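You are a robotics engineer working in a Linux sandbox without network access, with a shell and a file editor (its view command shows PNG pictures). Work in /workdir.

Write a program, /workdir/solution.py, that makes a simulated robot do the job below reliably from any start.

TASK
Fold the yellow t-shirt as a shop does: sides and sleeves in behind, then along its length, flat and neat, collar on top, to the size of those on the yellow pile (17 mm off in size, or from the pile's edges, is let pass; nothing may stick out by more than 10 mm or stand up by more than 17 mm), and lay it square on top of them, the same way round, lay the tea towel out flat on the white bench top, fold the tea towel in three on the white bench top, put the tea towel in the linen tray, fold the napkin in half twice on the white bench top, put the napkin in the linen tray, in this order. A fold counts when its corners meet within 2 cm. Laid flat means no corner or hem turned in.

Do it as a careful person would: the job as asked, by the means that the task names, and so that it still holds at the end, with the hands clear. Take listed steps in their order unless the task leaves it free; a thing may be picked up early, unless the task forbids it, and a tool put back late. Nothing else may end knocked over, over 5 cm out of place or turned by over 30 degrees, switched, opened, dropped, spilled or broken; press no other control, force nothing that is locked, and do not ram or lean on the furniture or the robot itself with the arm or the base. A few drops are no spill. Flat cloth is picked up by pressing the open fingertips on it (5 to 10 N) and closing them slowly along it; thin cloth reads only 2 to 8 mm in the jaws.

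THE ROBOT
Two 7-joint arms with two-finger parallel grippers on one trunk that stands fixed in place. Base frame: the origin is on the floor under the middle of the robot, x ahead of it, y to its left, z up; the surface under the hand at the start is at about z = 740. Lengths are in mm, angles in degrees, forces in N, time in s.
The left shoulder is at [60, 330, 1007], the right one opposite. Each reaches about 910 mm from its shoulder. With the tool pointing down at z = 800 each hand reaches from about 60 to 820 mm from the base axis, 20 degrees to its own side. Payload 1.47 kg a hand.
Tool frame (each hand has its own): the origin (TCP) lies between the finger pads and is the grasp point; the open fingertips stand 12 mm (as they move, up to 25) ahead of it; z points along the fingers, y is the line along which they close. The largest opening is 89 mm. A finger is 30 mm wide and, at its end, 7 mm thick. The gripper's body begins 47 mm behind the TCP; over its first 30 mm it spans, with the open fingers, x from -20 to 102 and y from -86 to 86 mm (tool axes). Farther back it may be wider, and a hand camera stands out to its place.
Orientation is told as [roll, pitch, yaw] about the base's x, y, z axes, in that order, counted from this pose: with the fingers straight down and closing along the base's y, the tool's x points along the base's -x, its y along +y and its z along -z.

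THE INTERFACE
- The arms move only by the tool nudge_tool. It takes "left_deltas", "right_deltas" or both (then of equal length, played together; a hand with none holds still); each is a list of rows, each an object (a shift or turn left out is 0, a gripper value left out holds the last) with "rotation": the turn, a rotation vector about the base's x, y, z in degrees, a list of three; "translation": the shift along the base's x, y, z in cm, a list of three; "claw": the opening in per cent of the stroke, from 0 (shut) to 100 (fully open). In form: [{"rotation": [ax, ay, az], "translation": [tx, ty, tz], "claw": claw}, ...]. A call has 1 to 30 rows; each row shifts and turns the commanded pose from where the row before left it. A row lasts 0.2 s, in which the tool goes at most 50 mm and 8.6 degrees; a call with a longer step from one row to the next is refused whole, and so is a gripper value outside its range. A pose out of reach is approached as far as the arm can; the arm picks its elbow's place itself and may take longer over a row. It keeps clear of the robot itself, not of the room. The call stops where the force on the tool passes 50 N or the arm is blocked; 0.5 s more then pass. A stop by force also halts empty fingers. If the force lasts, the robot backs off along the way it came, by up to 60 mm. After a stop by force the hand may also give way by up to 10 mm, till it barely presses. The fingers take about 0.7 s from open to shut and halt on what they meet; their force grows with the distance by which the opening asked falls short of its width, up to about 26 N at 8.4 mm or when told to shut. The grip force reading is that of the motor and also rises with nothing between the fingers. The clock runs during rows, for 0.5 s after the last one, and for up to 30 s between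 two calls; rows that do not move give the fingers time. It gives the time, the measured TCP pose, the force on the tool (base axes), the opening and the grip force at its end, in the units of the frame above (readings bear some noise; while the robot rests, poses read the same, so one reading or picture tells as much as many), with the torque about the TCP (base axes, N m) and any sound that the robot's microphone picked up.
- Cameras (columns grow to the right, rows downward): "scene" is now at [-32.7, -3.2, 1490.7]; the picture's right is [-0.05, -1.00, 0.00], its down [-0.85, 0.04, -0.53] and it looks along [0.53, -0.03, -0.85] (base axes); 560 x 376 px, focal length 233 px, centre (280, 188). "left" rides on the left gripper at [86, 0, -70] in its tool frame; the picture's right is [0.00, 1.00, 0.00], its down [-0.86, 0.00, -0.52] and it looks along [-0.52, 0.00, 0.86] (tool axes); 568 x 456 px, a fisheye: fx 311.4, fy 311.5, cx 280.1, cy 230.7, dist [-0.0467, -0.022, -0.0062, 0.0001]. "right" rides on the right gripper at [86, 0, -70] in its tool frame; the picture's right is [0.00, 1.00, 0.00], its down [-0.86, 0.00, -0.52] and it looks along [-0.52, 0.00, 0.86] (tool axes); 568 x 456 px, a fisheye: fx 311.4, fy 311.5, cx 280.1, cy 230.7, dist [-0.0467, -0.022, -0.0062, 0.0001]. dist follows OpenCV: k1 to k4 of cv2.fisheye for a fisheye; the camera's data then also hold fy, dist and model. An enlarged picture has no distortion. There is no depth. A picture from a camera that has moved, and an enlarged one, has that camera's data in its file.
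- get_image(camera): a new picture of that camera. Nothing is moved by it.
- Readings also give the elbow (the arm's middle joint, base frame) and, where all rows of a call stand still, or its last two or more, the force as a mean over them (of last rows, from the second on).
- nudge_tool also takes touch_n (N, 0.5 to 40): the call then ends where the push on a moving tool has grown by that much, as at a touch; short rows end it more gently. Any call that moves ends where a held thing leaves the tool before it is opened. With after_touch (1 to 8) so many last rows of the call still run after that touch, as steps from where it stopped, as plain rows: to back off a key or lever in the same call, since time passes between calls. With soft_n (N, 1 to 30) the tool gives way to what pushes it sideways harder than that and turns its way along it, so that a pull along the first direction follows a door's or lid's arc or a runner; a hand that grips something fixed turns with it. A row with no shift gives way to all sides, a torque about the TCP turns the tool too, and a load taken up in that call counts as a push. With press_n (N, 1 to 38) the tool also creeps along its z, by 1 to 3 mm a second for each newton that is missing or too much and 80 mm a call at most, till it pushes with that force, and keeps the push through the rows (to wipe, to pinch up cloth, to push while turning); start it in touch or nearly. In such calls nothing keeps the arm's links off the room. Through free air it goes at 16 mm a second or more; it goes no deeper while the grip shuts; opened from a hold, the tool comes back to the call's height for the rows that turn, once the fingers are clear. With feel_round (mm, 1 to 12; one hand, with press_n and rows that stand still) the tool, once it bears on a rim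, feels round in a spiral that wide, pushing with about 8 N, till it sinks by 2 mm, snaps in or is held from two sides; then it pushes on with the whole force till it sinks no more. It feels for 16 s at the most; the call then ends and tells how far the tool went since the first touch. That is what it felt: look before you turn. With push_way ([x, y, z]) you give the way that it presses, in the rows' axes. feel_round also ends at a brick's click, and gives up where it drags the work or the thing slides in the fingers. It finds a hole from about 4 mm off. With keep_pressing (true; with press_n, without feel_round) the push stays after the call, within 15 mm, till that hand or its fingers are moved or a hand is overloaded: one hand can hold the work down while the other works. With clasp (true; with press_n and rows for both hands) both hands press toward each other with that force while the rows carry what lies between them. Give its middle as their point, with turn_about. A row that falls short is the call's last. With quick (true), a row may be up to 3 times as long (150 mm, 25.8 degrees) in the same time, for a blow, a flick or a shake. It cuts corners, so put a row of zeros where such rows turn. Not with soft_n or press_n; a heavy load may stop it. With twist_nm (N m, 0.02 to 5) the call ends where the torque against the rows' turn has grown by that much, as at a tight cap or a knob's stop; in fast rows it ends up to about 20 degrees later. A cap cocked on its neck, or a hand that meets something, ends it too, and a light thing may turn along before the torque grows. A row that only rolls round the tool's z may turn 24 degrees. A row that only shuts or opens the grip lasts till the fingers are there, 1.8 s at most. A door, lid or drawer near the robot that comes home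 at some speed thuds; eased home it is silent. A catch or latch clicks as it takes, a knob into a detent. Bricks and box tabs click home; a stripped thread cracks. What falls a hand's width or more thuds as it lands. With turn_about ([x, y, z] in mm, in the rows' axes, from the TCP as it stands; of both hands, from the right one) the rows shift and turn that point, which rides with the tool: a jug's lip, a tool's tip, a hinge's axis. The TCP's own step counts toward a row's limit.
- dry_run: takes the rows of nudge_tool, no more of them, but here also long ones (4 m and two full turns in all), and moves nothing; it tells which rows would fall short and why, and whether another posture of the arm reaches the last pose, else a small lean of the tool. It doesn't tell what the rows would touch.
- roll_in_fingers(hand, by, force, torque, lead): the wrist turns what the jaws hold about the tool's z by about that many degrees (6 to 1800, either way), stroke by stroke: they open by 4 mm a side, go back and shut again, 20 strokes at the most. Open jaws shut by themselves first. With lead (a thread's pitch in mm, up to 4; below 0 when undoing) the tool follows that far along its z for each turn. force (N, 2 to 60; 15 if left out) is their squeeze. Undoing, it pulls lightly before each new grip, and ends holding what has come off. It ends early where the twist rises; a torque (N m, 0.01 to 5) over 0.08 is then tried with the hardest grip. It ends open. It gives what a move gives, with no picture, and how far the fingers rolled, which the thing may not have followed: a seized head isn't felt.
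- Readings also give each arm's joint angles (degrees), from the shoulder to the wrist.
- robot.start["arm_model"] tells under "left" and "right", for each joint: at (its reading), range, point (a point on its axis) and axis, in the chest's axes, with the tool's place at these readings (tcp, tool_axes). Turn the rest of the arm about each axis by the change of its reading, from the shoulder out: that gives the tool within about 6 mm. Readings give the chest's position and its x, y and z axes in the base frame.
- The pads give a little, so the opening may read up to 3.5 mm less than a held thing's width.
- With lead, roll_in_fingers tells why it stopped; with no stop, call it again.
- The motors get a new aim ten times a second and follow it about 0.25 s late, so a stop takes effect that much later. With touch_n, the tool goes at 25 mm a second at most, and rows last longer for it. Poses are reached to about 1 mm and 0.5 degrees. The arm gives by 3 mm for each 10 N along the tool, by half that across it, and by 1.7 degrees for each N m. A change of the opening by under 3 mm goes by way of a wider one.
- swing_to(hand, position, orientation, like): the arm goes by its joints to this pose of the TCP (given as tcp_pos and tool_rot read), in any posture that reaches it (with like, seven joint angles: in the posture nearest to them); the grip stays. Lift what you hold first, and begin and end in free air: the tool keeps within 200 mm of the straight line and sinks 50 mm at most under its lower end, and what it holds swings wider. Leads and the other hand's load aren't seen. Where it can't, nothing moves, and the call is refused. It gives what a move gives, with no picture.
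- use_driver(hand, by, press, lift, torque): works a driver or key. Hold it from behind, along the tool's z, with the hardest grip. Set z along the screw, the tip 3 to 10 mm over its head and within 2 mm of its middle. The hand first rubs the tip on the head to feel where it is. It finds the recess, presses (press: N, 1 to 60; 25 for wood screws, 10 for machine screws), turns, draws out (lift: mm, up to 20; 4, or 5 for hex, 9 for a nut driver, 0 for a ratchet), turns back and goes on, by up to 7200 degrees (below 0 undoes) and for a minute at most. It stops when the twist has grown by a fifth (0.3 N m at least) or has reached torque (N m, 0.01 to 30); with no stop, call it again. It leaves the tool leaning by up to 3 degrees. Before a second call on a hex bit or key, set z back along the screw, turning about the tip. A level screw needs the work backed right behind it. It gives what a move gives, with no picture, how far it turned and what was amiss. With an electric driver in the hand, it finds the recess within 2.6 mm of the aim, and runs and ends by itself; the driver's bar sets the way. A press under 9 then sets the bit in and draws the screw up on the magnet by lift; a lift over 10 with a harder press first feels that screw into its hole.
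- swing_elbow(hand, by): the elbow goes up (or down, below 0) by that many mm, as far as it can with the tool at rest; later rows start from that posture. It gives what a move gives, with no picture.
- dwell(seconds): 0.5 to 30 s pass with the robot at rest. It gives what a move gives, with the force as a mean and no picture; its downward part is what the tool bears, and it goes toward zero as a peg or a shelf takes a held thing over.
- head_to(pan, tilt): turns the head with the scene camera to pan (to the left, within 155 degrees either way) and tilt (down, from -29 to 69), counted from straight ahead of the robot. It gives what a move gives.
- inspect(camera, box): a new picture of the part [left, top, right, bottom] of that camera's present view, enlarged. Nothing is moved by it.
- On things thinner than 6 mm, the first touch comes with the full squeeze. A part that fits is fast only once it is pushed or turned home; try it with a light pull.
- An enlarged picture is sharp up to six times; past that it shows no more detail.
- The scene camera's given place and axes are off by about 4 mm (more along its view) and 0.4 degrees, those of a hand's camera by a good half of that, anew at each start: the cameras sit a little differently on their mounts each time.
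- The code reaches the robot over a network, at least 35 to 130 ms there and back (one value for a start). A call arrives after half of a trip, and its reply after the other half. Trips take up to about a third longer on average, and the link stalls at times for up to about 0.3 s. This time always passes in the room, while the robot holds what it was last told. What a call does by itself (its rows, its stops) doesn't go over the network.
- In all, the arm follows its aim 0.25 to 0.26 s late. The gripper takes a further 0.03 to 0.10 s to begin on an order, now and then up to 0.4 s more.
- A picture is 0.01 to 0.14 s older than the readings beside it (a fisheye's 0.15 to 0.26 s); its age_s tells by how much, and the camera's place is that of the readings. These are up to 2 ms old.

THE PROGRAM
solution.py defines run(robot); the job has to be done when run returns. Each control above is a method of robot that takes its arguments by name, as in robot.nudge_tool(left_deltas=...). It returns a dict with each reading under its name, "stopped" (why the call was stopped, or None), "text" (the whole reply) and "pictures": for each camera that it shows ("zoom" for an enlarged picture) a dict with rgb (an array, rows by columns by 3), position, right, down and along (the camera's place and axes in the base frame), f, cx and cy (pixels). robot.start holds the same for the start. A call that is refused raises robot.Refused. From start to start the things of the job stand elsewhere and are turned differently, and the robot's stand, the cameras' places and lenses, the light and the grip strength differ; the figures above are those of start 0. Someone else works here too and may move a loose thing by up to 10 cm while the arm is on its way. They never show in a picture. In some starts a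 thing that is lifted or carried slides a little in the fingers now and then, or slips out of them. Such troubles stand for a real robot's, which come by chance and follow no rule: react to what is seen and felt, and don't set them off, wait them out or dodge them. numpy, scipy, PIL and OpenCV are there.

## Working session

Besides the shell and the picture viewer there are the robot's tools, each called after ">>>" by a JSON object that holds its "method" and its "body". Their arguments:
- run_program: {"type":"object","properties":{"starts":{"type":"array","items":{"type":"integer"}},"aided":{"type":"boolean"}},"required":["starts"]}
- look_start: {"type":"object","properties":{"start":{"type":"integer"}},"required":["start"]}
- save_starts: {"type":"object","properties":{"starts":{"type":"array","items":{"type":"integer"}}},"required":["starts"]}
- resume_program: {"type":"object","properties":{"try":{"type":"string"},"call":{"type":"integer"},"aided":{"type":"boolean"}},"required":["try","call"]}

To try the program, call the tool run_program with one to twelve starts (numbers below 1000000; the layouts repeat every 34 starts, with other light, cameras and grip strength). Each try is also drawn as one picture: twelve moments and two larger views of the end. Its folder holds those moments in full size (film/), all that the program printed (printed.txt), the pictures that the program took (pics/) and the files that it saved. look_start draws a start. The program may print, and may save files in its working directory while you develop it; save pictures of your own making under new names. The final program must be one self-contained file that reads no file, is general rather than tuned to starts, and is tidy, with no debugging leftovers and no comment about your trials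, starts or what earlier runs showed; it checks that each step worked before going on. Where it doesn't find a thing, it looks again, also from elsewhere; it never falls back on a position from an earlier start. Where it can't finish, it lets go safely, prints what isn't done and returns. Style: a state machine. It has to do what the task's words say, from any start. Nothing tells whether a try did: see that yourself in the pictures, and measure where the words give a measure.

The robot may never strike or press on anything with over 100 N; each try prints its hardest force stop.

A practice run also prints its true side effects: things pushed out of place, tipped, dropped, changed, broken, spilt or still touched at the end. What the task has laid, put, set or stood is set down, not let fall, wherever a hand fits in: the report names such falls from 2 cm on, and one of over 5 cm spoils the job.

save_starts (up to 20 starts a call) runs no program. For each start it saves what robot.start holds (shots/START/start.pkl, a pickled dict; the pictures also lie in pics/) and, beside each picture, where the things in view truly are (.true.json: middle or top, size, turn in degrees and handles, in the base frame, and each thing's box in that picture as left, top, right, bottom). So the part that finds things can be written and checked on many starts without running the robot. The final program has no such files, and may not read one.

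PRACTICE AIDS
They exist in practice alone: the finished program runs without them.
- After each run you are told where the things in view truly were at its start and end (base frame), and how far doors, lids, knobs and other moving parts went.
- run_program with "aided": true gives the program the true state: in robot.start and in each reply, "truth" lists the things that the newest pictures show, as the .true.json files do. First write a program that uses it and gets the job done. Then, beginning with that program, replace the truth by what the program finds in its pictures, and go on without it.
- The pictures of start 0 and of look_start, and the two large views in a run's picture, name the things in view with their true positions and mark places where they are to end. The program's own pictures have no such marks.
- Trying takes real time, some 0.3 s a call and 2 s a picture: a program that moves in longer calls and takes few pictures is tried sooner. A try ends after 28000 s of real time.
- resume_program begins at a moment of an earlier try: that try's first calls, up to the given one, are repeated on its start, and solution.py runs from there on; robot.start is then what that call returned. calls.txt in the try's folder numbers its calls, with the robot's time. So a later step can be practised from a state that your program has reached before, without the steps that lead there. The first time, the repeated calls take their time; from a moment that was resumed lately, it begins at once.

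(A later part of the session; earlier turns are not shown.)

View /workdir/view/a.png

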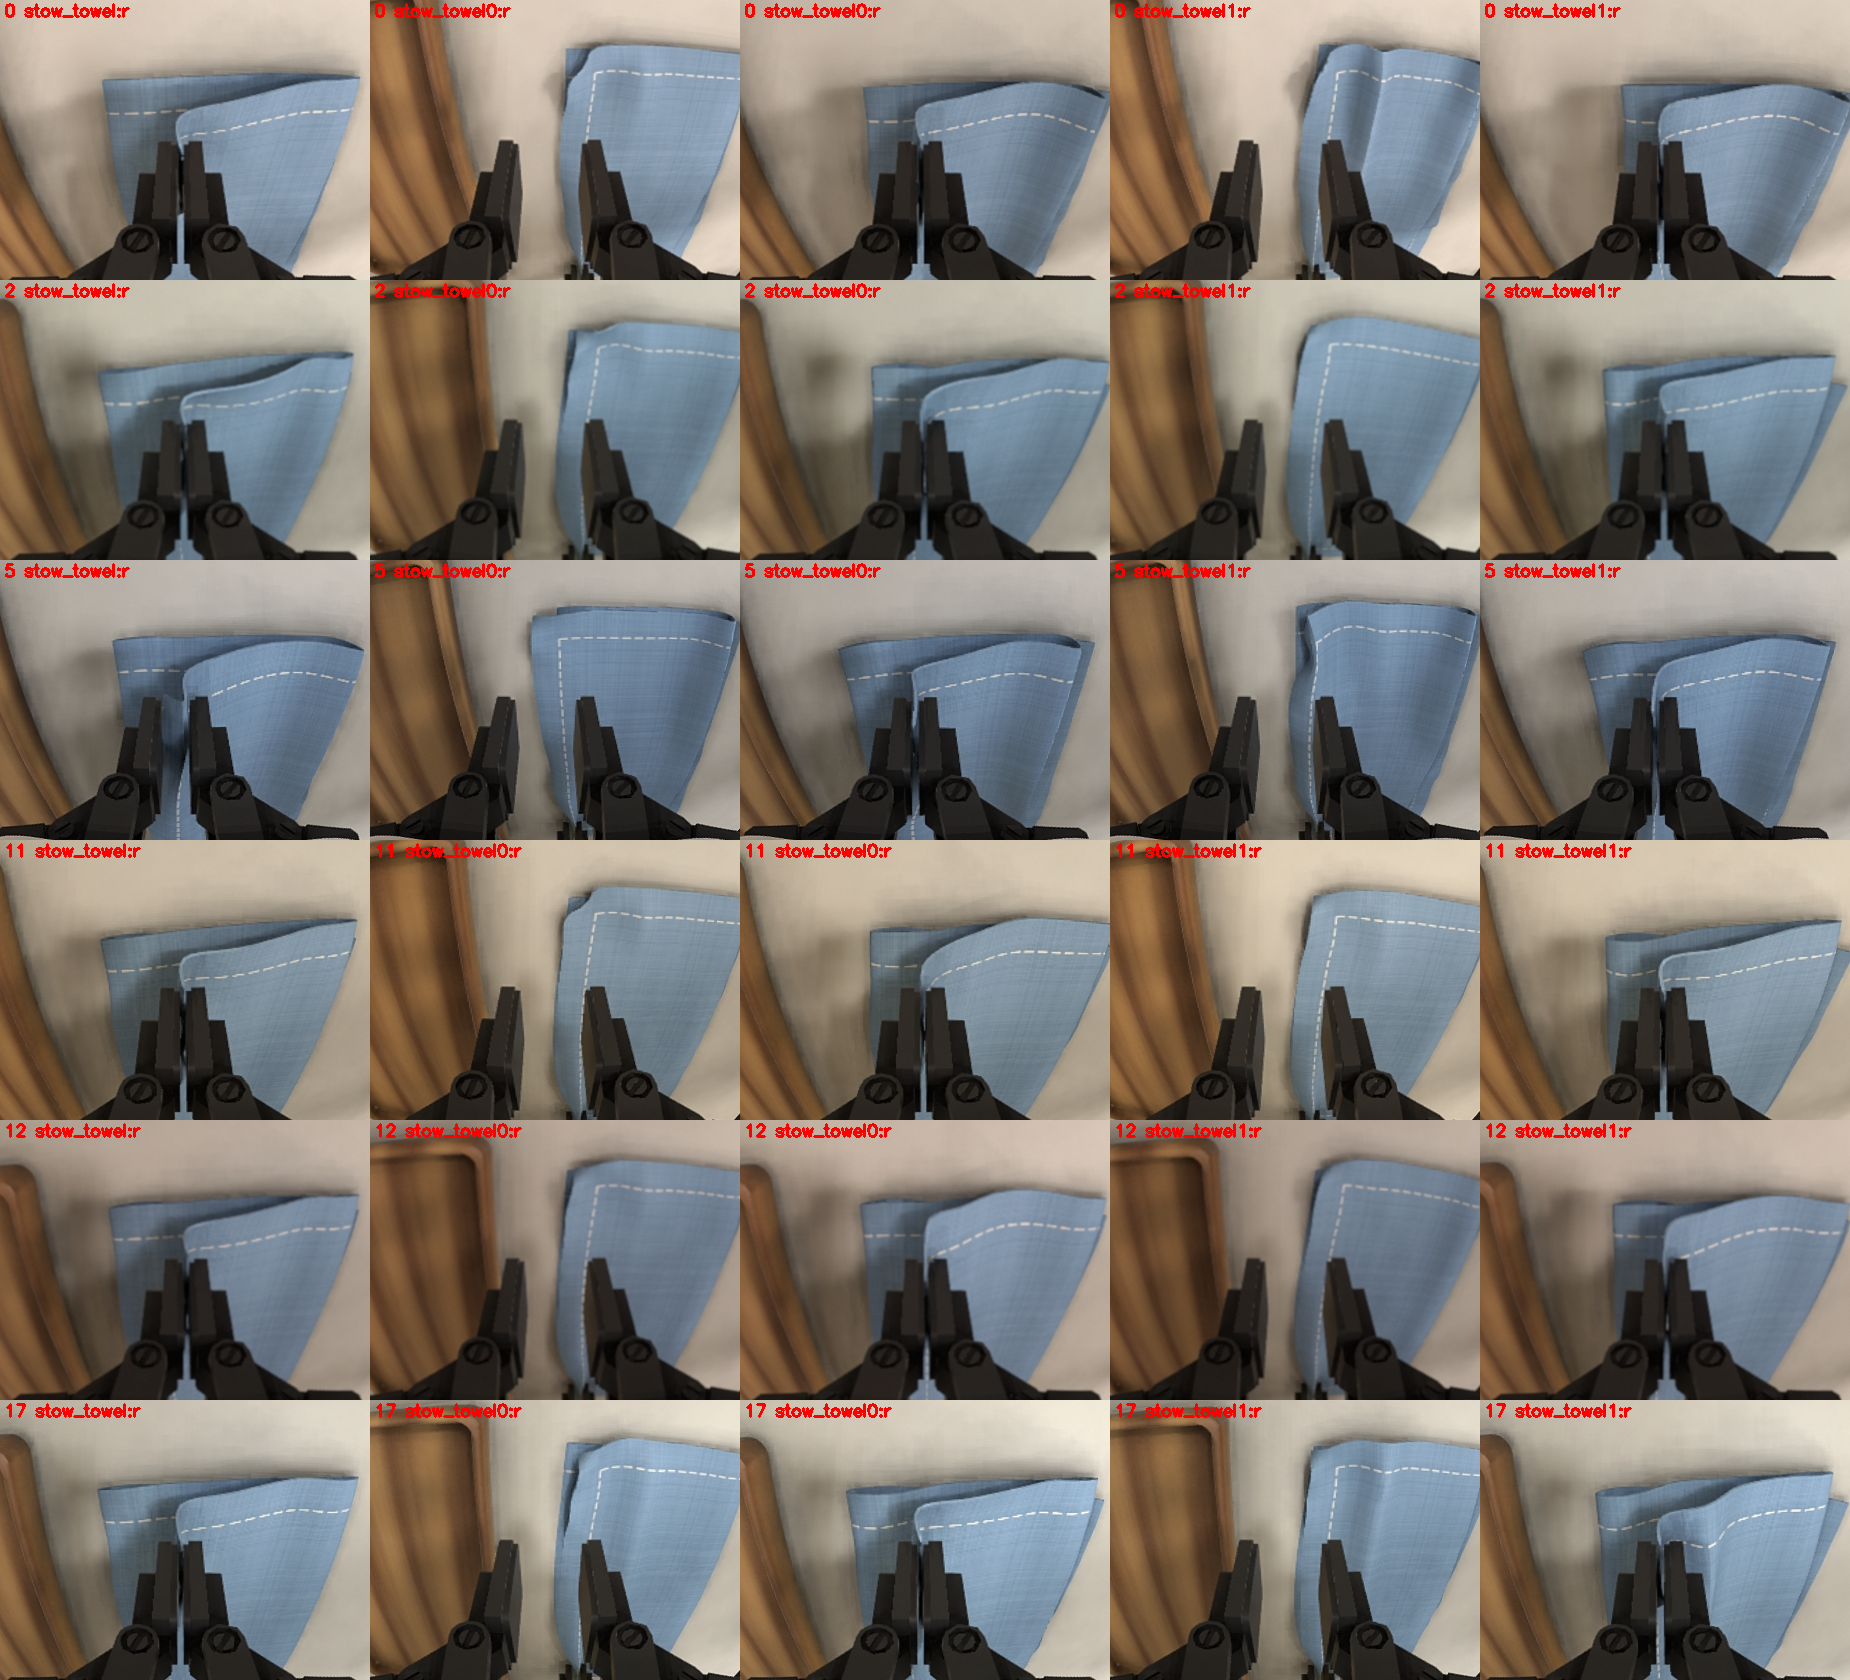

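```bash
cd /workdir && wc -l src/*.py && cat src/e_linen.py
```

```text
  196 src/a_core.py
  299 src/b_vision.py
  127 src/c_cloth.py
  218 src/d_shirt.py
  193 src/e_linen.py
  116 src/f_napkin.py
  275 src/g_job.py
 1424 total
# ---------------------------------------------------------------- the tea towel

TOWEL_LONG, TOWEL_WIDE = 435.0, 290.0
CORNER_IN = 18.0
APEX_IN, APEX_OPENING = 14.0, 50.0
SPREAD_ROLL, SPREAD_HEIGHT, SPREAD_OPENING = -12.0, 22.0, 40.0
THIRD_AT = 297.0            # from the towel's near end to the ridge that is laid on that end
THIRD_INSET = 22.0
THIRD_OPENING = 60.0
THIRD_APEX, THIRD_SLOPE = 90.0, 0.95        # the ridge comes down on a slope, which leaves no slack in the layers
THIRD_SHORT, THIRD_ROLL = 16.0, 26.0
EDGE_IN, EDGE_OPENING, EDGE_DROP, EDGE_CREEP = 8.0, 50.0, 3.5, 20.0
FIRST_DROP, RETRY_FORCE = 3.5, 6.5
TRAY_RIM = 30.0


def towel_lane(napkin, tray, pile):
    """The y along which the towel is laid out, clear of the other things."""
    return max(min(max(60.0, napkin.extreme(90)[1] + 265), tray.corners()[:, 1].min() - 215), pile.corners()[:, 1].max() + 195)


def pull_apart(arms, heap, lane):
    """Stretches the towel between two opposite corners and lays it down as a triangle.

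    The right hand keeps its corner.
    """
    near, far = heap.extreme(-135) + unit(42) * CORNER_IN, heap.extreme(60) - unit(45) * 41
    if not (pinch(arms, {"right": (near, -45, 0)}, 56) and pinch(arms, {"left": (far, -45, 0)}, 60, clear=14)):
        raise Failed("a corner of the tea towel was not caught")
    arms.move([{"right": pose("right", near + [17, -62], 135, -45), "left": pose("left", far + [10, -48], 135, -45)}])
    ridge, middle = Ridge(arms, left=(195, 0, 0), right=(-195, 0, 0)), np.array([450.0, lane + 15])
    ridge.carry([(middle, 0, 315)])
    ridge.tauten(middle, 0, 315, 70, 2.0)
    ridge.sweep(middle, 0, [(170, 285), (90, 195), (-60, 45), (-110, 5)], speed=150)
    if not ridge.held():
        raise Failed("the tea towel has slipped")
    arms.open(["left"], 45)
    arms.shift(["left"], (0, 0, 130))
    arms.stow(["left"])


def hang_and_lay(arms, triangle, start):
    """Takes the corner next to the held one, lets the towel hang from both and lays it out from the start on."""
    held, apex = arms.tip("right")[:2], triangle.extreme(-20)
    direction = bearing(apex - held) - 90
    spot = apex + unit(direction - 135) * APEX_IN
    if not (0.7 < length(spot - held) / TOWEL_WIDE < 1.05 and pinch(arms, {"left": (spot, direction - 45, 0)}, APEX_OPENING)):
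        raise Failed("the tea towel's second corner was not caught")
    half, middle = min(length(spot - held), TOWEL_WIDE - 40) / 2, (spot + held) / 2
    ridge = Ridge(arms, left=(half, -45, 0), right=(-half, 45, 0))
    ridge.carry([(middle, direction, 120), ((middle + start) / 2 + [40, 0], direction / 2, 330), (start, 0, TOWEL_LONG + 50)])
    ridge.tauten(start, 0, TOWEL_LONG + 50, 30, 1.5)
    end = TOWEL_LONG + 45
    ridge.sweep(start, 0, [(70, TOWEL_LONG - 25), (110, TOWEL_LONG - 45), (end - 220, 230), (end - 70, 70, SPREAD_ROLL / 2),
                           (end, SPREAD_HEIGHT, SPREAD_ROLL)], speed=160)
    arms.open(HANDS, SPREAD_OPENING)
    arms.shift(HANDS, (0, 0, 20), (0, 15, 100), speed=130)


def flat_box(outline, long, wide):
    """The box of a cloth of that size that lies flat, or None."""
    box = outline.sides(outline.box())
    fits = box.measures((long - 20, long + 20), (wide - 20, wide + 20))
    return box if fits and outline.outside(box.corners()).max() < 20 else None


def square_to_hem(eyes, box):
    """The towel's box, corrected by two close looks at its near hem from opposite sides."""
    outlines = [choose(eyes.from_above("left", box.at(-box.long / 2), 0, 300, heading).outlines("blue")) for heading in (70, -110)]
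    if None in outlines:
        raise Failed("the tea towel's hem is not in sight")
    seen = outlines[0].edge(box).toward(outlines[1].edge(box), 0.5)
    if not seen.near(box, 20, 5):
        raise Failed("the tea towel has been moved")
    return seen.moved(box.at(box.local(seen.middle)[0]))


def fold_in_three(arms, box, guard):
    """Pinches up the line at two thirds and lays it on the near end, so that the thirds lie in a Z."""
    toward, end = box.direction + 180, box.at(THIRD_SHORT - box.long / 2)
    middle, grip = box.at(THIRD_AT - box.long / 2), box.wide / 2 - THIRD_INSET
    ridge = Ridge(arms, left=(-grip, -90, 0), right=(grip, 90, 0))
    held = ridge.pinch(middle, toward, THIRD_OPENING, help_up=25, guard=guard)
    if held:
        descent = THIRD_SLOPE * (THIRD_APEX - 6)
        ridge.sweep(end, toward, [(35 - THIRD_AT, 50), (-descent - 75, 0.75 * THIRD_APEX), (-descent, THIRD_APEX, THIRD_ROLL / 2),
                                  (0, 6, THIRD_ROLL)], speed=130)
        ridge.release(end, toward, 5, THIRD_ROLL)
    else:
        ridge.abandon(middle, toward, 4)
    withdraw(arms, apart=0)


def find_tray(eyes, guess=None):
    """The box of the tray's rim, directed across it and away from the left shoulder, or as the guess is."""
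    if guess is None:
        eyes.arms.stow()
        places = [outline.middle for outline in eyes.take().outlines("wood", TRAY_RIM) if outline.middle[1] > 200][:2]
    else:
        places = [guess.middle]
    for xy in places + [np.array([700.0, 540.0]), np.array([700.0, 200.0])]:
        for _ in range(3):
            picture = eyes.from_above("left", xy, TRAY_RIM, 400)
            parts = [part for part in picture.outlines("wood", TRAY_RIM - 1, 600) if length(part.middle - xy) < 210]
            if not parts:
                break
            box = Outline(cv2.convexHull(np.concatenate([part.points for part in parts]))[:, 0]).box()
            box = box if box.long < box.wide else box.turned(1)
            if length(box.middle - xy) < 40 and box.measures((170, 250), (300, 400)):
                near = bearing(box.middle - SHOULDER["left"][:2]) if guess is None else guess.direction
                return box.moved(box.middle, nearest(box.direction, near, 180))
            xy = box.middle
    raise Failed("the linen tray is not in sight")


def tray_route(home, parked):
    """Boxes that lead the tray away from the walls, turn it and bring it across the bench."""
    pivot = np.array([parked.middle[0], np.clip(home.middle[1] - 60, parked.middle[1] + 330, parked.middle[1] + 420)])
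    turns = np.linspace(home.direction, parked.direction, math.ceil(abs(home.direction - parked.direction) / 12) + 1)
    return [home] + [home.moved(pivot, direction) for direction in turns] + [parked]


def slide_tray(arms, route):
    """Takes the tray by its near side, at a place where no cloth lies on the rim, and slides it along a route."""
    home = max(route, key=lambda box: box.middle[1])
    best = np.clip(home.local(SHOULDER["left"][:2])[1] / 4, -110, 110) * (length(home.at(-home.long / 2) - SHOULDER["left"][:2]) > 660)
    turn = 90 if home.direction < 15 else -90

    def at(box, height):
        return {"left": pose("left", box.at(3 - box.long / 2, aside), height, box.direction + turn)}

    for aside in (best, 125, -125):
        arms.swing("left", at(route[0], 110)["left"])
        arms.move([{"left": (*at(route[0], TRAY_RIM + 14)["left"], 26)}], rest=3)
        held = False
        if arms.move([at(route[0], 13)], touch_n=5) is None:
            arms.play({"left": [{"claw": 0}]})
            held = arms.opening("left") > 2
            if held:
                arms.move([at(box, 13) for box in route[1:]], speed=110, turn=25, rest=1)
            arms.open(["left"], 22)
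        arms.shift(["left"], (0, 0, 100))
        if held:
            return


def fold_left_behind(eyes, hand, box):
    """Where a hand's camera sees the far fold still lying on the bench, from that fold's first place; None if it is lifted."""
    picture = eyes.take(hand)
    patch = picture.patch(Box(box.at(box.long / 2 - 13, SIDE[hand] * (box.wide / 2 - 16)), box.direction, 26, 22))
    seen = np.argwhere(picture.mask("blue") & patch)[:, ::-1]
    return np.percentile(box.local(picture.places(seen))[:, 0], 95) - box.long / 2 if len(seen) > 0.08 * patch.sum() else None


def lift_towel(eyes, ridge, box, guard):
    """Lifts the folded towel's far side, and tells whether it is held. A hand that has the top layer only grips anew."""
    def pinch_at(own, offset, **options):
        return own.pinch(box.at(box.long / 2 + offset - EDGE_IN), box.direction, EDGE_OPENING, thickness=2, clear=10, pace=4.5,
                         drop=options.pop("drop", EDGE_DROP), creep=EDGE_CREEP, **options)

    spot = box.at(box.long / 2 - EDGE_IN - EDGE_CREEP)
    if not pinch_at(ridge, 0, guard=guard, drop=FIRST_DROP):
        return False
    for tries_left in (2, 1, 0):
        ridge.sweep(spot, box.direction, [(-10, 50)], speed=130, rest=1)
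        loose = {hand: offset for hand in HANDS if (offset := fold_left_behind(eyes, hand, box)) is not None}
        look(loose)
        if not (loose and tries_left):
            return True
        ridge.sweep(spot, box.direction, [(0, 6)], speed=100)
        for hand, offset in loose.items():
            own = Ridge(ridge.arms, **{hand: ridge.hands[hand]})
            own.release(spot + unit(box.direction) * offset, box.direction, 5, 0)
            eyes.take(hand)
            if not pinch_at(own, offset, force=RETRY_FORCE):
                return False


def carry_towel(eyes, box, tray, guard):
    """Takes the folded towel by its far fold, which holds all layers, and lays it in the tray."""
    spot, hang = box.at(box.long / 2 - EDGE_IN - EDGE_CREEP), box.long - EDGE_IN - EDGE_OPENING / 2
    grip = box.wide / 2 - THIRD_INSET - 3
    ridge = Ridge(eyes.arms, left=(grip, 90, 0), right=(-grip, -90, 0))
    if lift_towel(eyes, ridge, box, guard):
        end = tray.at(hang + 4 - box.long / 2)
        ridge.sweep(spot, box.direction, [(-40, hang + 45)], speed=130)
        ridge.lay(end, tray.direction, hang, 11, 0, floor=10, drag=20, speed=100)
        ridge.release(end, tray.direction, 10, 0)
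    else:
        ridge.abandon(spot, box.direction, 5)
    withdraw(eyes.arms)
```

```bash
cd /workdir && cat src/a_core.py && cat src/g_job.py && cat dev/var.py dev/j.py dev/hook.py
```

```text
"""Fold the t-shirt onto its pile, then fold the tea towel and the napkin into the linen tray.

Lengths are in mm and angles in degrees, in the base frame; heights count from the bench top.
A cloth is folded by pinching up a ridge along the fold line, lifting it and laying it over.
"""
import math
from collections import namedtuple

import cv2
import numpy as np
from scipy.optimize import least_squares
from scipy.spatial.transform import Rotation

HANDS = ("left", "right")
SIDE = {"left": 1, "right": -1}
SHOULDER = {hand: np.array([60.0, 330.0 * SIDE[hand], 1007.0]) for hand in HANDS}
WRIST_REACH = 628.0
STROKE = 89.0
BENCH_Z = 740.0
HELD = 0.6                                  # the jaws read more than this with cloth in them
STILL = {"translation": [0, 0, 0]}


class Failed(Exception):
    """A step did not work; the text tells what is amiss."""


class Halted(Exception):
    """The robot takes no more orders."""


# ---------------------------------------------------------------- geometry

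def unit(degrees):
    return np.array([math.cos(math.radians(degrees)), math.sin(math.radians(degrees))])


def bearing(vector):
    return math.degrees(math.atan2(vector[1], vector[0]))


def length(vector):
    return float(np.linalg.norm(vector))


def nearest(angle, to=0.0, period=360.0):
    """The angle, shifted by whole periods to lie nearest to another."""
    return to + (angle - to + period / 2) % period - period / 2


def orient(heading, tilt=0.0, roll=0.0):
    """Tool axes. The heading is the camera's side; the fingers close square to it.

    A tilt points the fingers toward the heading, a roll to its left.
    """
    return Rotation.from_euler("yxz", [-tilt, roll, heading], degrees=True).as_matrix() @ np.diag([1.0, -1.0, -1.0])


def tip_ahead(opening):
    return float(np.interp(opening, [0, 20, 35, 53, 70, 89], [25, 24.8, 23.8, 21.5, 17.8, 12]))


def wrist_distance(hand, position, axes):
    flange = position - axes[:, 2] * 247
    aside = SHOULDER[hand] - flange
    aside -= axes[:, 2] * (aside @ axes[:, 2])
    return length(flange + aside / length(aside) * 76 - SHOULDER[hand])


def within_reach(hand, xy, axes, place):
    """The pose place(axes), with the fingers leaning away from the shoulder as far as the reach needs."""
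    hinge = np.r_[unit(bearing(np.asarray(xy) - SHOULDER[hand][:2]) - 90), 0]
    for lean in range(0, 58, 2):
        leaning = Rotation.from_rotvec(hinge * lean, degrees=True).as_matrix() @ axes
        position = place(leaning)
        if wrist_distance(hand, position, leaning) <= WRIST_REACH:
            break
    return position, leaning


def pose(hand, xy, height, heading, tilt=0.0, roll=0.0, opening=3.0):
    """The pose with the fingertips over xy and their lowest corner at that height."""
    def place(axes):
        corner = 15 * abs(axes[2, 0]) + (opening / 2 + 7) * abs(axes[2, 1])
        return np.array([xy[0], xy[1], BENCH_Z + height + corner]) - axes[:, 2] * tip_ahead(opening)
    return within_reach(hand, xy, orient(heading, tilt, roll), place)


def viewpoint(hand, xy, height, heading, distance):
    """The pose from which the hand's camera sees a point clear of the fingers."""
    sight = np.array([-math.sin(math.radians(18)), 0, math.cos(math.radians(18))])
    def place(axes):
        return np.array([xy[0], xy[1], BENCH_Z + height]) - axes @ (sight * distance + [86, 0, -70])
    return within_reach(hand, xy, orient(heading, 18), place)


def roll_pitch_yaw(axes):
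    return Rotation.from_matrix(axes @ orient(180)).as_euler("xyz", degrees=True)


# ---------------------------------------------------------------- arms

class Arms:
    """Moves the two arms and keeps their latest readings."""

    def __init__(self, robot):
        self.robot = robot
        self.readings = dict(robot.start)

    def call(self, name, **arguments):
        reply = getattr(self.robot, name)(**arguments)
        self.readings.update(reply)
        if "cannot go on" in (reply.get("stopped") or ""):
            raise Halted(reply["stopped"])
        return reply

    def position(self, hand):
        return np.array(self.readings[hand + "_tcp_pos"], float)

    def axes(self, hand):
        return Rotation.from_euler("xyz", self.readings[hand + "_tool_rot"], degrees=True).as_matrix() @ orient(180)

    def opening(self, hand):
        return self.readings[hand + "_gripper_width"]

    def tip(self, hand):
        return self.position(hand) + self.axes(hand)[:, 2] * tip_ahead(self.opening(hand))

    def play(self, rows, **options):
        """Plays each hand's rows; returns why they were stopped, or None."""
        for first in range(0, len(next(iter(rows.values()))), 30):
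            part = {hand + "_deltas": own[first:first + 30] for hand, own in rows.items()}
            stopped = self.call("nudge_tool", **part, **options)["stopped"]
            if stopped:
                return stopped
        return None

    def move(self, steps, speed=200, turn=40, rest=0, **options):
        """Goes through steps, each {hand: (position, axes[, opening])}; None keeps a value."""
        now = {hand: (self.position(hand), self.axes(hand)) for hand in steps[0]}
        rows = {hand: [] for hand in now}
        for step in steps:
            legs, count = {}, 1
            for hand, goal in step.items():
                position, axes, opening = (tuple(goal) + (None, None))[:3]
                position = now[hand][0] if position is None else np.asarray(position, float)
                axes = now[hand][1] if axes is None else axes
                shift = position - now[hand][0]
                spin = Rotation.from_matrix(axes @ now[hand][1].T).as_rotvec(degrees=True)
                count = max(count, math.ceil(length(shift) / speed / 0.2), math.ceil(length(spin) / turn / 0.2))
                legs[hand], now[hand] = (shift, spin, opening), (position, axes)
            for hand, (shift, spin, opening) in legs.items():
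                row = {"translation": (shift / count / 10).tolist(), "rotation": (spin / count).tolist()}
                if opening is not None:
                    row["claw"] = claw(opening)
                rows[hand] += [row] * count
        return self.play({hand: own + [STILL] * rest for hand, own in rows.items()}, **options)

    def shift(self, hands, *offsets, **options):
        """Goes through offsets from the present positions; their y counts outward on each side."""
        return self.move([{hand: (self.position(hand) + np.multiply(offset, [1, SIDE[hand], 1]),) for hand in hands}
                          for offset in offsets], **options)

    def open(self, hands, opening):
        self.move([{hand: (None, None, opening) for hand in hands}], rest=1)

    def swing(self, hand, goal):
        """Goes through free air to a pose, with the elbow up."""
        position, axes = goal[:2]
        angles = roll_pitch_yaw(axes)
        wrist = bearing(position - axes[:, 2] * 150 - SHOULDER[hand])
        like = [-SIDE[hand] * wrist, 20, 0, 100, 0, 60, (SIDE[hand] * (angles[2] - wrist)) % 360 - 180]
        for _ in range(3):
            try:
                self.call("swing_to", hand=hand, position=np.asarray(position, float).tolist(), orientation=angles.tolist(),
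                          like=[float(angle) for angle in like])
            except self.robot.Refused:
                self.move([{hand: (np.maximum((self.position(hand) + position) / 2, [330, -900, BENCH_Z + 200]),)}])
                continue
            if length(self.position(hand) - position) < 30:
                return
            self.shift([hand], (0, 0, 80))
        raise Failed(f"the {hand} hand cannot get to where it is needed")

    def stow(self, hands=None):
        """Takes the hands out of the scene camera's way, the one farther out on its own side first."""
        for hand in hands or sorted(HANDS, key=lambda hand: -SIDE[hand] * self.position(hand)[1]):
            goal = np.array([470.0, 500.0 * SIDE[hand], 1030.0])
            if length(self.position(hand) - goal) > 10:
                self.swing(hand, (goal, orient(0)))


def claw(opening):
    return float(np.clip(opening / STROKE * 100, 0, 100))


# ---------------------------------------------------------------- the state machine

Step = namedtuple("Step", "tries then again task")      # again: the state that follows a failed try
PLAN = {
    "survey": Step(2, "tuck_left", "survey", "look over the bench"),
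    "tuck_left": Step(3, "tuck_right", "tuck_left", "fold the t-shirt's left side in"),
    "tuck_right": Step(3, "fetch_pile", "tuck_right", "fold the t-shirt's right side in"),
    "fetch_pile": Step(2, "fold_shirt", "fetch_pile", "draw the pile near"),
    "fold_shirt": Step(2, "pat_shirt", "fold_shirt", "fold the t-shirt across onto the pile"),
    "pat_shirt": Step(2, "return_pile", "pat_shirt", "square the t-shirt on the pile"),
    "return_pile": Step(2, "spread_towel", "return_pile", "put the pile back"),
    "spread_towel": Step(3, "fold_towel", "spread_towel", "lay the tea towel out flat"),
    "fold_towel": Step(3, "fetch_tray", "spread_towel", "fold the tea towel in three"),
    "fetch_tray": Step(3, "stow_towel", "fetch_tray", "draw the tray near"),
    "stow_towel": Step(2, "fetch_napkin", "stow_towel", "put the tea towel in the tray"),
    "fetch_napkin": Step(5, "halve_napkin", "fetch_napkin", "draw the napkin near"),
    "halve_napkin": Step(3, "quarter_napkin", "fetch_napkin", "fold the napkin in half"),
    "quarter_napkin": Step(3, "stow_napkin", "quarter_napkin", "fold the napkin in half again"),
    "stow_napkin": Step(3, "return_tray", "stow_napkin", "put the napkin in the tray"),
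    "return_tray": Step(3, None, "return_tray", "put the tray back"),
}
PUTTING_BACK = ("return_pile", "return_tray")


class Job:
    """Each state looks, acts and checks its work, and raises Failed where that did not do."""

    def __init__(self, robot):
        self.arms = Arms(robot)
        self.eyes = Eyes(self.arms)
        self.troubles = (Failed, robot.Refused, ValueError, cv2.error)
        self.state, self.given_up = "survey", False
        self.tries = dict.fromkeys(PLAN, 0)
        self.undone, self.flaws = set(PLAN) - set(PUTTING_BACK), []
        self.front = self.body = self.lane = None
        self.shirt = self.pile = self.pile_home = self.towel = self.tray = self.tray_home = self.napkin = None

    def run(self):
        try:
            while self.state:
                self.state = self.advance()
            self.arms.stow()
        except (Halted, *self.troubles) as trouble:
            print(f"Stopped: {trouble}.")
        undone = [step.task for state, step in PLAN.items() if state in self.undone]
        print(f"Not done: {'; '.join(undone)}." if undone else "All steps are done.")
        for flaw in self.flaws:
            print(f"Not neat: {flaw}.")

    def advance(self):
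        """Tries the present state once and names the next. After giving up, only moved things are put back."""
        step = PLAN[self.state]
        self.tries[self.state] += 1
        try:
            getattr(self, self.state)()
            self.undone.discard(self.state)
            following = step.then
        except self.troubles as trouble:
            print(f"Trying to {step.task}: {trouble}.")
            self.let_go()
            following = step.again
            self.given_up |= not (self.may_try(self.state) and self.may_try(following))
        if self.given_up:
            return next((state for state in PUTTING_BACK if state in self.undone and self.may_try(state)), None)
        return following

    def may_try(self, state):
        return self.tries[state] < PLAN[state].tries

    def let_go(self):
        """Sets down what the hands still hold, and lifts them clear."""
        arms = self.arms
        holding = [hand for hand in HANDS if HELD <= arms.opening(hand) < 16]
        if holding:
            height = min(arms.tip(hand)[2] for hand in holding) - BENCH_Z
            arms.shift(holding, (0, 0, min(0, 80 - height)))
            arms.shift(holding, (0, 0, -np.clip(height - 8, 0, 72)), touch_n=4)
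            arms.open(holding, 40)
        for hand in HANDS:
            arms.shift([hand], (0, 0, max(0, BENCH_Z + 150 - arms.position(hand)[2])))

    def guard(self, name, colour, box):
        return self.eyes.guard(name, colour, box) if self.tries[self.state] == 1 else None

    def note(self, neat, flaw):
        if not neat:
            self.flaws.append(flaw)

    def survey(self):
        self.arms.stow()
        self.arms.call("head_to", pan=0, tilt=58)
        self.eyes.calibrate()
        self.body = shirt_frame(self.eyes.find("t-shirt", "yellow", 2)).wide
        rough = self.eyes.take().front_edge(np.linspace(-90, 90, 13), 430, 100)
        picture = self.eyes.from_above("right", np.array([rough + 110, BRINK_Y]), 0, 300)
        self.front = self.eyes.front = picture.front_edge(BRINK_Y + np.linspace(-45, 45, 11), rough + 45, rough - 30)

    # ---- the t-shirt

    def tuck(self, side):
        before = shirt_frame(self.eyes.find("t-shirt", "yellow", 3 - side))
        if not before.measures((400, 500), (self.body - 25, self.body + 25) if side > 0 else (215, self.body)):
            raise Failed("the t-shirt does not lie straight")
        frame = Box(before.at(0, (self.body - before.wide) / 2), before.direction, before.long, self.body)
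        tuck_side(self.arms, frame, side, self.guard("t-shirt", "yellow", frame))
        if shirt_frame(self.eyes.find("t-shirt", "yellow", 5)).wide > before.wide - 35:
            raise Failed("the side is not folded in")

    def tuck_left(self):
        self.tuck(1)

    def tuck_right(self):
        self.tuck(-1)

    def fetch_pile(self):
        """Draws the pile to where both hands reach over it."""
        outline = self.eyes.find("t-shirt", "yellow", 7)
        self.shirt = self.shirt or narrowed_frame(outline)
        napkin = self.eyes.find("napkin", "pink")
        shirt = outline.extent(self.shirt.direction)
        self.pile = find_pile(self.eyes, shirt, self.pile)
        self.pile_home = self.pile_home or self.pile
        self.undone.add("return_pile")
        route = route_out(self.pile, np.r_[napkin.points[::4], outline.points[::4]])
        for _ in range(2):
            draw_pile(self.arms, route)
            self.pile = find_pile(self.eyes, shirt, route[-1])
            if self.pile.near(route[-1], 12, 5):
                return
            route = [self.pile, route[-1]]
        if not self.pile.near(route[-1], 35, 14):
            raise Failed("the pile has not followed the hand")

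    def fold_shirt(self):
        seen, known = narrowed_frame(self.eyes.find("t-shirt", "yellow", 7, self.shirt.middle)), self.shirt
        if seen.measures((known.long - 10, known.long + 10), (known.wide - 10, known.wide + 10)):
            self.shirt = seen
        if not fold_onto_pile(self.arms, self.shirt, self.pile, self.guard("t-shirt", "yellow", self.shirt)):
            raise Failed("the t-shirt was not held")
< truncated lines 336-366 >
...lane(self.eyes.find("napkin", "pink"), self.tray, self.pile)
        pull_apart(self.arms, self.eyes.find("tea towel", "blue", 5), self.lane)
        triangle = self.eyes.scan("blue", 2)
        if triangle is None:
            raise Failed("the tea towel is not in sight")
        hang_and_lay(self.arms, triangle, np.array([max(295, self.front + 10), self.lane]))
        self.towel = flat_box(self.eyes.find("tea towel", "blue", 1), TOWEL_LONG, TOWEL_WIDE)
        if self.towel is None:
            raise Failed("the tea towel does not lie flat")

    def find_towel(self):
        outline = self.eyes.find("tea towel", "blue", 5)
        self.towel = outline.sides(outline.box())
        if not self.towel.measures((125, 172), (270, 315)):
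            raise Failed("the tea towel does not lie folded in three")

    def fold_towel(self):
        self.towel = square_to_hem(self.eyes, self.towel)
        fold_in_three(self.arms, self.towel, self.guard("tea towel", "blue", self.towel))
        self.find_towel()

    def parking_place(self):
        return self.tray.moved((max(self.front + 430, 670, self.towel.corners()[:, 0].max() + 145), self.lane), 0)

    def fetch_tray(self):
        """Slides the tray to where both hands reach into it."""
        self.tray = find_tray(self.eyes, self.tray)
        self.tray_home = self.tray_home or self.tray
        self.undone.add("return_tray")
        place = self.parking_place()
        slide_tray(self.arms, tray_route(self.tray, place))
        self.tray = find_tray(self.eyes, place)
        if not self.tray.near(place, 35, 12):
            raise Failed("the tray has not followed the hand")

    def seen_in_tray(self, name, colour):
        """The box of a cloth that has been laid in the tray."""
        outline = choose(self.eyes.from_above("left", self.tray.middle, 15, 330).outlines(colour, 15, 2500), self.tray.middle)
        if outline is None or (np.abs(self.tray.local(outline.middle)) > [60, 110]).any():
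            raise Failed(f"the {name} is not in the tray")
        self.note((np.abs(self.tray.local(outline.points)) < [self.tray.long / 2 + 5, self.tray.wide / 2 + 5]).all(),
                  f"the {name} hangs over the tray's rim")
        return outline.box(self.tray.direction)

    def stow_towel(self):
        self.find_towel()
        carry_towel(self.eyes, self.towel, self.tray, self.guard("tea towel", "blue", self.towel))
        self.note(self.seen_in_tray("tea towel", "blue").measures((120, 180), (265, 320)), "the tea towel's folds have shifted")

    # ---- the napkin

    def fetch_napkin(self):
        place = folding_place(self.front, self.pile)
        for slides_left in (2, 1, 0):
            self.napkin = find_flat_napkin(self.eyes)
            if self.napkin.near(place, 30, 10):
                return
            if slides_left:
                slide_napkin(self.arms, self.napkin, place)
        raise Failed("the napkin has not followed the hand")

    def halve_napkin(self):
        self.arms.stow()
        fold_in_half(self.arms, self.napkin, self.guard("napkin", "pink", self.napkin))
        self.napkin = find_folded(self.eyes, self.napkin.middle + [0, HALF_END - 50], 2)
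        if not self.napkin.measures((235, 295), (70, 160)):
            raise Failed("the napkin does not lie folded in half")

    def bring_to_brink(self, height):
        """Slides the folded napkin till its near end sticks out over the bench's front edge."""
        long = self.napkin.long
        place = self.napkin.moved((self.front - OVERHANG + long / 2, BRINK_Y), 0)
        for _ in range(3):
            if not self.napkin.near(place, 4, 4):
                slide_to_brink(self.arms, self.napkin, place)
            seen = find_folded(self.eyes, place.middle, height, self.front)
            self.napkin = Box(seen.at((seen.long - long) / 2), seen.direction, long, seen.wide)
            if self.napkin.near(place, 40, 9) and abs(self.napkin.middle[0] - place.middle[0]) < 9:
                return
        raise Failed("the napkin does not stick out over the bench's edge")

    def quarter_napkin(self):
        self.bring_to_brink(2)
        fold_over(self.arms, self.napkin, self.front)
        quarter = find_folded(self.eyes, self.napkin.at(self.napkin.long / 4), 8)
        if quarter.long > 0.8 * self.napkin.long:
            raise Failed("the napkin's end has not been turned over")
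        self.napkin = quarter

    def stow_napkin(self):
        self.bring_to_brink(8)
        carry_napkin(self.arms, self.napkin, self.front, self.tray)
        self.arms.stow(["right"])
        self.note(self.seen_in_tray("napkin", "pink").measures((95, 155), (105, 165)), "the napkin's folds have shifted")

    def return_tray(self):
        self.arms.stow()
        self.tray = find_tray(self.eyes, self.tray)
        slide_tray(self.arms, [self.tray] + tray_route(self.tray_home, self.parking_place())[-2::-1])
        self.tray = find_tray(self.eyes, self.tray_home)
        if not self.tray.near(self.tray_home, 35, 20):
            raise Failed("the tray is not back in its place")


def run(robot):
    Job(robot).run()
MODE='linen'; STOP_AFTER='stow_towel'; PEEK=()
S=[dict(FIRST_DROP=5.6,RETRY_FORCE=6.5),dict(FIRST_DROP=5.6,RETRY_FORCE=9.5,EDGE_DROP=3.3)]
VARIANTS={L:S[(i//2)%2] for i,L in enumerate([0,2,3,5,8,10,11,12,15,17,26,29])}
# ---- dev: the whole job with logs
import base64
def D(c,i,j): return round(length(c[i]-c[j]))
def spread(c): return max(D(c,i,j) for i in range(4) for j in range(4))
def I(x): return np.round(x).astype(int).tolist()
def cor(name):
    t=truth(name)
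    if not t: return np.zeros((4,2)),0,None
    t=t[0]; return np.array(t['own_corners'])[:,:2],int(t['top_z']-740),t.get('lies_open')
NCALL=[0]; SNAP=[]; _c2=Arms.call
def _counted(self,name,**kw):
    NCALL[0]+=1; return _c2(self,name,**kw)
Arms.call=_counted
def print(*a): log('  >>',*a); builtins.print(*a)
def true_pile():
    b=sorted(truth('folded yellow t-shirt'),key=lambda t:-t['centre'][2])
    return Box(b[0]['centre'][:2],nearest(b[0]['yaw']+90,0,180),229,189) if b else None
_fs=find_stack; LAST={}
def find_stack(*a): LAST['stack']=_fs(*a); return LAST['stack']
_sf=shirt_frame
def shirt_frame(*a): LAST['frame']=_sf(*a); return LAST['frame']
_g=Eyes.guard
def guard(self,name,colour,box):
    chk=_g(self,name,colour,box)
    def check():
        cn=np.count_nonzero
        def spy(a):
            n=cn(a)
            if n>10: log('   guard',n)
            return n
        np.count_nonzero=spy
        try: chk()
        finally: np.count_nonzero=cn
    return check
Eyes.guard=guard
def describe(j,s):
    if s=='survey':
        t=[t for _,p,tr in _KEEP if p and tr for t in tr if t['name']=='white bench top']
        return f"body {j.body:.0f} front {j.front:.0f}"+(f" err {j.front-t[0]['top'][0]+378:.0f}" if t else '')
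    if s.startswith('tuck'): return LAST.get('frame')
    if s=='fetch_pile': return j.shirt,j.pile_home,j.pile
    if s in('fold_shirt','pat_shirt'):
        t=truth('yellow t-shirt'); P=true_pile() or j.pile; k=LAST.get('stack')
        return (k and f"{k.long:.0f}x{k.wide:.0f}",)+((I(P.local(np.array(t[0]['corners'])[:,:2])),'top',round(t[0]['top_z']-782)) if t else ())
    if s=='return_pile': return I(j.pile.middle-j.pile_home.middle),round(j.pile.direction-j.pile_home.direction)
    if s in('spread_towel','fold_towel','stow_towel'):
        c,top,op=cor('tea towel'); b=j.tray if s=='stow_towel' else j.towel
        if b is None: return top,op
        return (b,op,top) if s=='spread_towel' else (b,I(b.local(c)),'top',top)
    if s=='fetch_tray': return j.tray
    if s=='return_tray': return I(j.tray.middle-j.tray_home.middle),'nap',spread(cor('napkin')[0])
    c,top,op=cor('napkin')
    if s=='fetch_napkin': return j.napkin,I(j.napkin.local(c.mean(0))),[D(c,i,(i+1)%4) for i in range(4)]
    if s=='halve_napkin': return j.napkin,'gaps',sorted(D(c,a,b) for a in range(4) for b in range(a))[:2],I(j.napkin.local(c)),'top',top
    b=j.tray if s=='stow_napkin' else j.napkin
    return b,'SPREAD',spread(c),I(b.local(c)),'top',top
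_adv=Job.advance
def advance(self):
    s=self.state; TAG[0]=s
    SNAP.append((s,NCALL[0],{k:(('B',v.middle.tolist(),v.direction,v.long,v.wide) if isinstance(v,Box) else v) for k,v in vars(self).items() if k not in('arms','eyes','troubles')},self.eyes.error.tolist()))
    SNAP[-1]=pickle.loads(pickle.dumps(SNAP[-1])); pickle.dump(SNAP,open('snap.pkl','wb'))
    n=_adv(self)
    try: d=describe(self,s)
    except Exception as e: d=repr(e)
    log(' ',s.replace('_napkin','_n').replace('_towel','_t'),stamp(),*(d if isinstance(d,tuple) else (d,)))
    TAG[0]=s
    if STOP_AFTER=='stow_towel' and (self.given_up or s==STOP_AFTER): return None
    if self.given_up and 'towel' in s: self.given_up=False; return 'fetch_tray' if self.tray_home is None and self.towel else 'fetch_napkin'
    if s==STOP_AFTER and n!=s and n!=PLAN[s].again: return None
    return n
Job.advance=advance
_rub=rub
def rub(arms,*a,**k):
    _rub(arms,*a,**k)
    if 'speed' in k and TAG[0]=='quarter_napkin':
        arms.stow(); arms.call('get_image',camera='scene'); c=cor('napkin')[0]; j=JOB[0]; log('    slid',I(c-[j.napkin.middle[0],BRINK_Y]))
_bb=Job.bring_to_brink
def bring_to_brink(self,h):
    try: _bb(self,h)
    finally: c=cor('napkin')[0]; log('   brink',self.napkin,'over %.0f'%(self.front-self.napkin.at(-self.napkin.long/2)[0]),I(self.napkin.local(c)))
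Job.bring_to_brink=bring_to_brink
def away(arms):
    arms.call('get_image',camera='scene'); c=truth('yellow t-shirt')[0]['centre']
    pinch(arms,{'right':(np.array([c[0]+20,c[1]]),0,0)},40,thickness=3)
    arms.move([{'right':([c[0],c[1],1100],)},{'right':([760,-560,1080],orient(0,40))},{'right':([840,-660,850],)}],speed=240); arms.open(['right'],60)
    arms.move([{'right':([640,-480,1000],orient(0))}],speed=240)
def away_left(arms):
    arms.call('get_image',camera='scene'); c=truth('yellow t-shirt')[0]['centre']
    pinch(arms,{'left':(np.array([c[0]+20,c[1]]),0,0)},40,thickness=3)
    arms.move([{'left':([c[0],c[1]+100,1080],)},{'left':([520,600,1050],)},{'left':([520,600,900],)}],speed=240); arms.open(['left'],60)
def peek(tag):
    s=TAG[0]; name='napkin' if 'napkin' in s else 'tea towel'
    TAG[0]=s+'_'+tag; _A[0].call('get_image',camera='scene'); TAG[0]=s
    j=JOB[0]; b=j.napkin if name=='napkin' else j.towel
    if s=='stow_towel' and tag=='laid' or s=='stow_napkin': b=j.tray
    c,top,_=cor(name); log('    ',tag,I(b.local(c)),top,[_A[0].opening(h) for h in HANDS])
_rel=Ridge.release
def release(self,*a,**k):
    if TAG[0] in PEEK: peek('laid')
    _rel(self,*a,**k)
Ridge.release=release
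_rp=Ridge.pinch
def rpinch(self,*a,**k):
    r=_rp(self,*a,**k)
    if TAG[0] in PEEK and 'towel' in TAG[0]: peek('pinched')
    return r
Ridge.pinch=rpinch
JOB=[None]; PEEK=('stow_towel',)
MODE='full'; STOP_AFTER=None; RESUME=None
def restore(j,snap):
    s,n,attrs,err=snap; NCALL[0]=n; j.eyes.error=np.array(err)
    for k,v in attrs.items(): setattr(j,k,Box(*v[1:]) if isinstance(v,tuple) and v and v[0]=='B' else v)
def prepare(j):
    if MODE=='full': return
    TAG[0]='survey'
    if MODE=='linen': j.survey()
    else: j.arms.stow(); j.arms.call('head_to',pan=0,tilt=58); j.eyes.take(); j.front=j.eyes.front=truth('white bench top')[0]['top'][0]-379
    j.arms.stow(); j.eyes.take(); j.pile=true_pile() or Box((750,-330),0,229,189); j.state='spread_towel' if MODE=='linen' else 'fetch_napkin'
    if MODE=='linen': away(j.arms); PLAN['spread_towel']=PLAN['spread_towel']._replace(tries=3); PLAN['fold_towel']=PLAN['fold_towel']._replace(tries=2)
    PLAN['halve_napkin']=PLAN['halve_napkin']._replace(tries=1); PLAN['quarter_napkin']=PLAN['quarter_napkin']._replace(tries=1)
    j.undone-=set(list(PLAN)[:list(PLAN).index(j.state)])
def run(robot):
    j=JOB[0]=Job(robot); _A[0]=j.arms
    if RESUME: restore(j,RESUME)
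    else:
        L=layout(robot); V=VARIANTS.get(L,{}); globals().update(V); log('L',L,' '.join(f"{k.lower().replace('opening','op')}={v}" for k,v in V.items()))
        guarded(prepare,j)
    guarded(j.run); dump()
def look(loose): log('    loose',loose); TAG[0]=TAG[0].rstrip('0123')+str(len(LOOKS)); LOOKS.append(1)
LOOKS=[]
_sq=square_to_hem
def square_to_hem(eyes,box):
    b=_sq(eyes,box); log('    hem (%.1f,%.1f) %.2fdeg %.0fx%.0f'%(*b.middle,b.direction,b.long,b.wide),'moved %.1f %.1f'%(box.local(b.middle)[0],b.direction-box.direction)); return b
# ---- dev hooks
import time, pickle, builtins, traceback
np.set_printoptions(precision=1, suppress=True, linewidth=200)
_LOG=open('log.txt','w'); _T0=time.time(); _KEEP=[]; _A=[None]; TAG=['']
def log(*a): builtins.print(*[round(x,1) if isinstance(x,float) else x for x in a],file=_LOG,flush=True)
def stamp(): return f"[{_A[0].readings['clock']:.0f}/{time.time()-_T0:.0f}]"
def truth(name): return [t for t in _A[0].readings.get('truth',[]) if t['name']==name]
def dump(): pickle.dump(_KEEP,open('keep.pkl','wb'))
STARTS= {0: [440, 466, 1000], 1: [425, 183, 1073], 2: [460, 446, 985], 3: [408, 220, 1031], 4: [410, 214, 1024], 5: [503, 418, 1041], 6: [404, 226, 1078], 7: [389, 346, 1063], 8: [387, 254, 1074], 9: [381, 420, 1063], 10: [426, 425, 1087], 11: [410, 215, 1065], 12: [477, 450, 1014], 13: [410, 214, 1041], 14: [391, 248, 1068], 15: [482, 370, 1012], 16: [428, 175, 1076], 17: [476, 407, 1068], 18: [425, 323, 1002], 19: [417, 200, 1075], 20: [431, 261, 1078], 21: [500, 414, 996], 22: [415, 205, 1053], 23: [419, 379, 1087], 24: [442, 371, 987], 25: [419, 197, 1023], 26: [426, 266, 1012], 27: [419, 196, 1075], 28: [452, 454, 1009], 29: [484, 420, 999], 30: [468, 234, 982], 31: [451, 404, 1087], 32: [456, 450, 1048], 33: [443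, 230, 979]}
def layout(robot):
    p=np.array(robot.start['left_tcp_pos'])
    return min(STARTS,key=lambda s:np.linalg.norm(p-STARTS[s]))
_call=Arms.call
def _logged(self,name,**kw):
    _A[0]=self
    r=_call(self,name,**kw)
    st=r.get('stopped')
    if st and 'as much as was asked' not in st: log('  STOP',stamp(),TAG[0],name,st[:130])
    tx=r.get('text') or ''
    if not st and 'short' in tx: log('  SHORT',stamp(),TAG[0],tx[max(0,tx.index('short')-80):][:220].replace('\n',' '))
    if name in('get_image','inspect'):
        p=dict(r['pictures']['zoom' if name=='inspect' else kw['camera']]); p['rgb']=cv2.imencode('.png',np.ascontiguousarray(p['rgb']))[1]
        _KEEP.append((TAG[0]+':'+kw['camera'][0]+('z' if name=='inspect' else ''),p,r.get('truth')))
    if kw.get('press_n')==2.5: log('  pinch',stamp(),*[f"{h[0]}{self.opening(h)}" for h in HANDS if h+'_deltas' in kw])
    return r
Arms.call=_logged
def note(tag,obj): _KEEP.append((tag,None,obj))
def bx(b): return f"({b.middle[0]:.0f},{b.middle[1]:.0f}) {b.direction:.1f}deg {b.long:.0f}x{b.wide:.0f}"
Box.__repr__=bx
def guarded(f,*a):
    try: f(*a)
    except Exception as e: log('EXC',stamp(),repr(e)[:250],[l.strip()[-60:] for l in traceback.format_exc().split('\n') if 'line' in l][-5:-1])
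```

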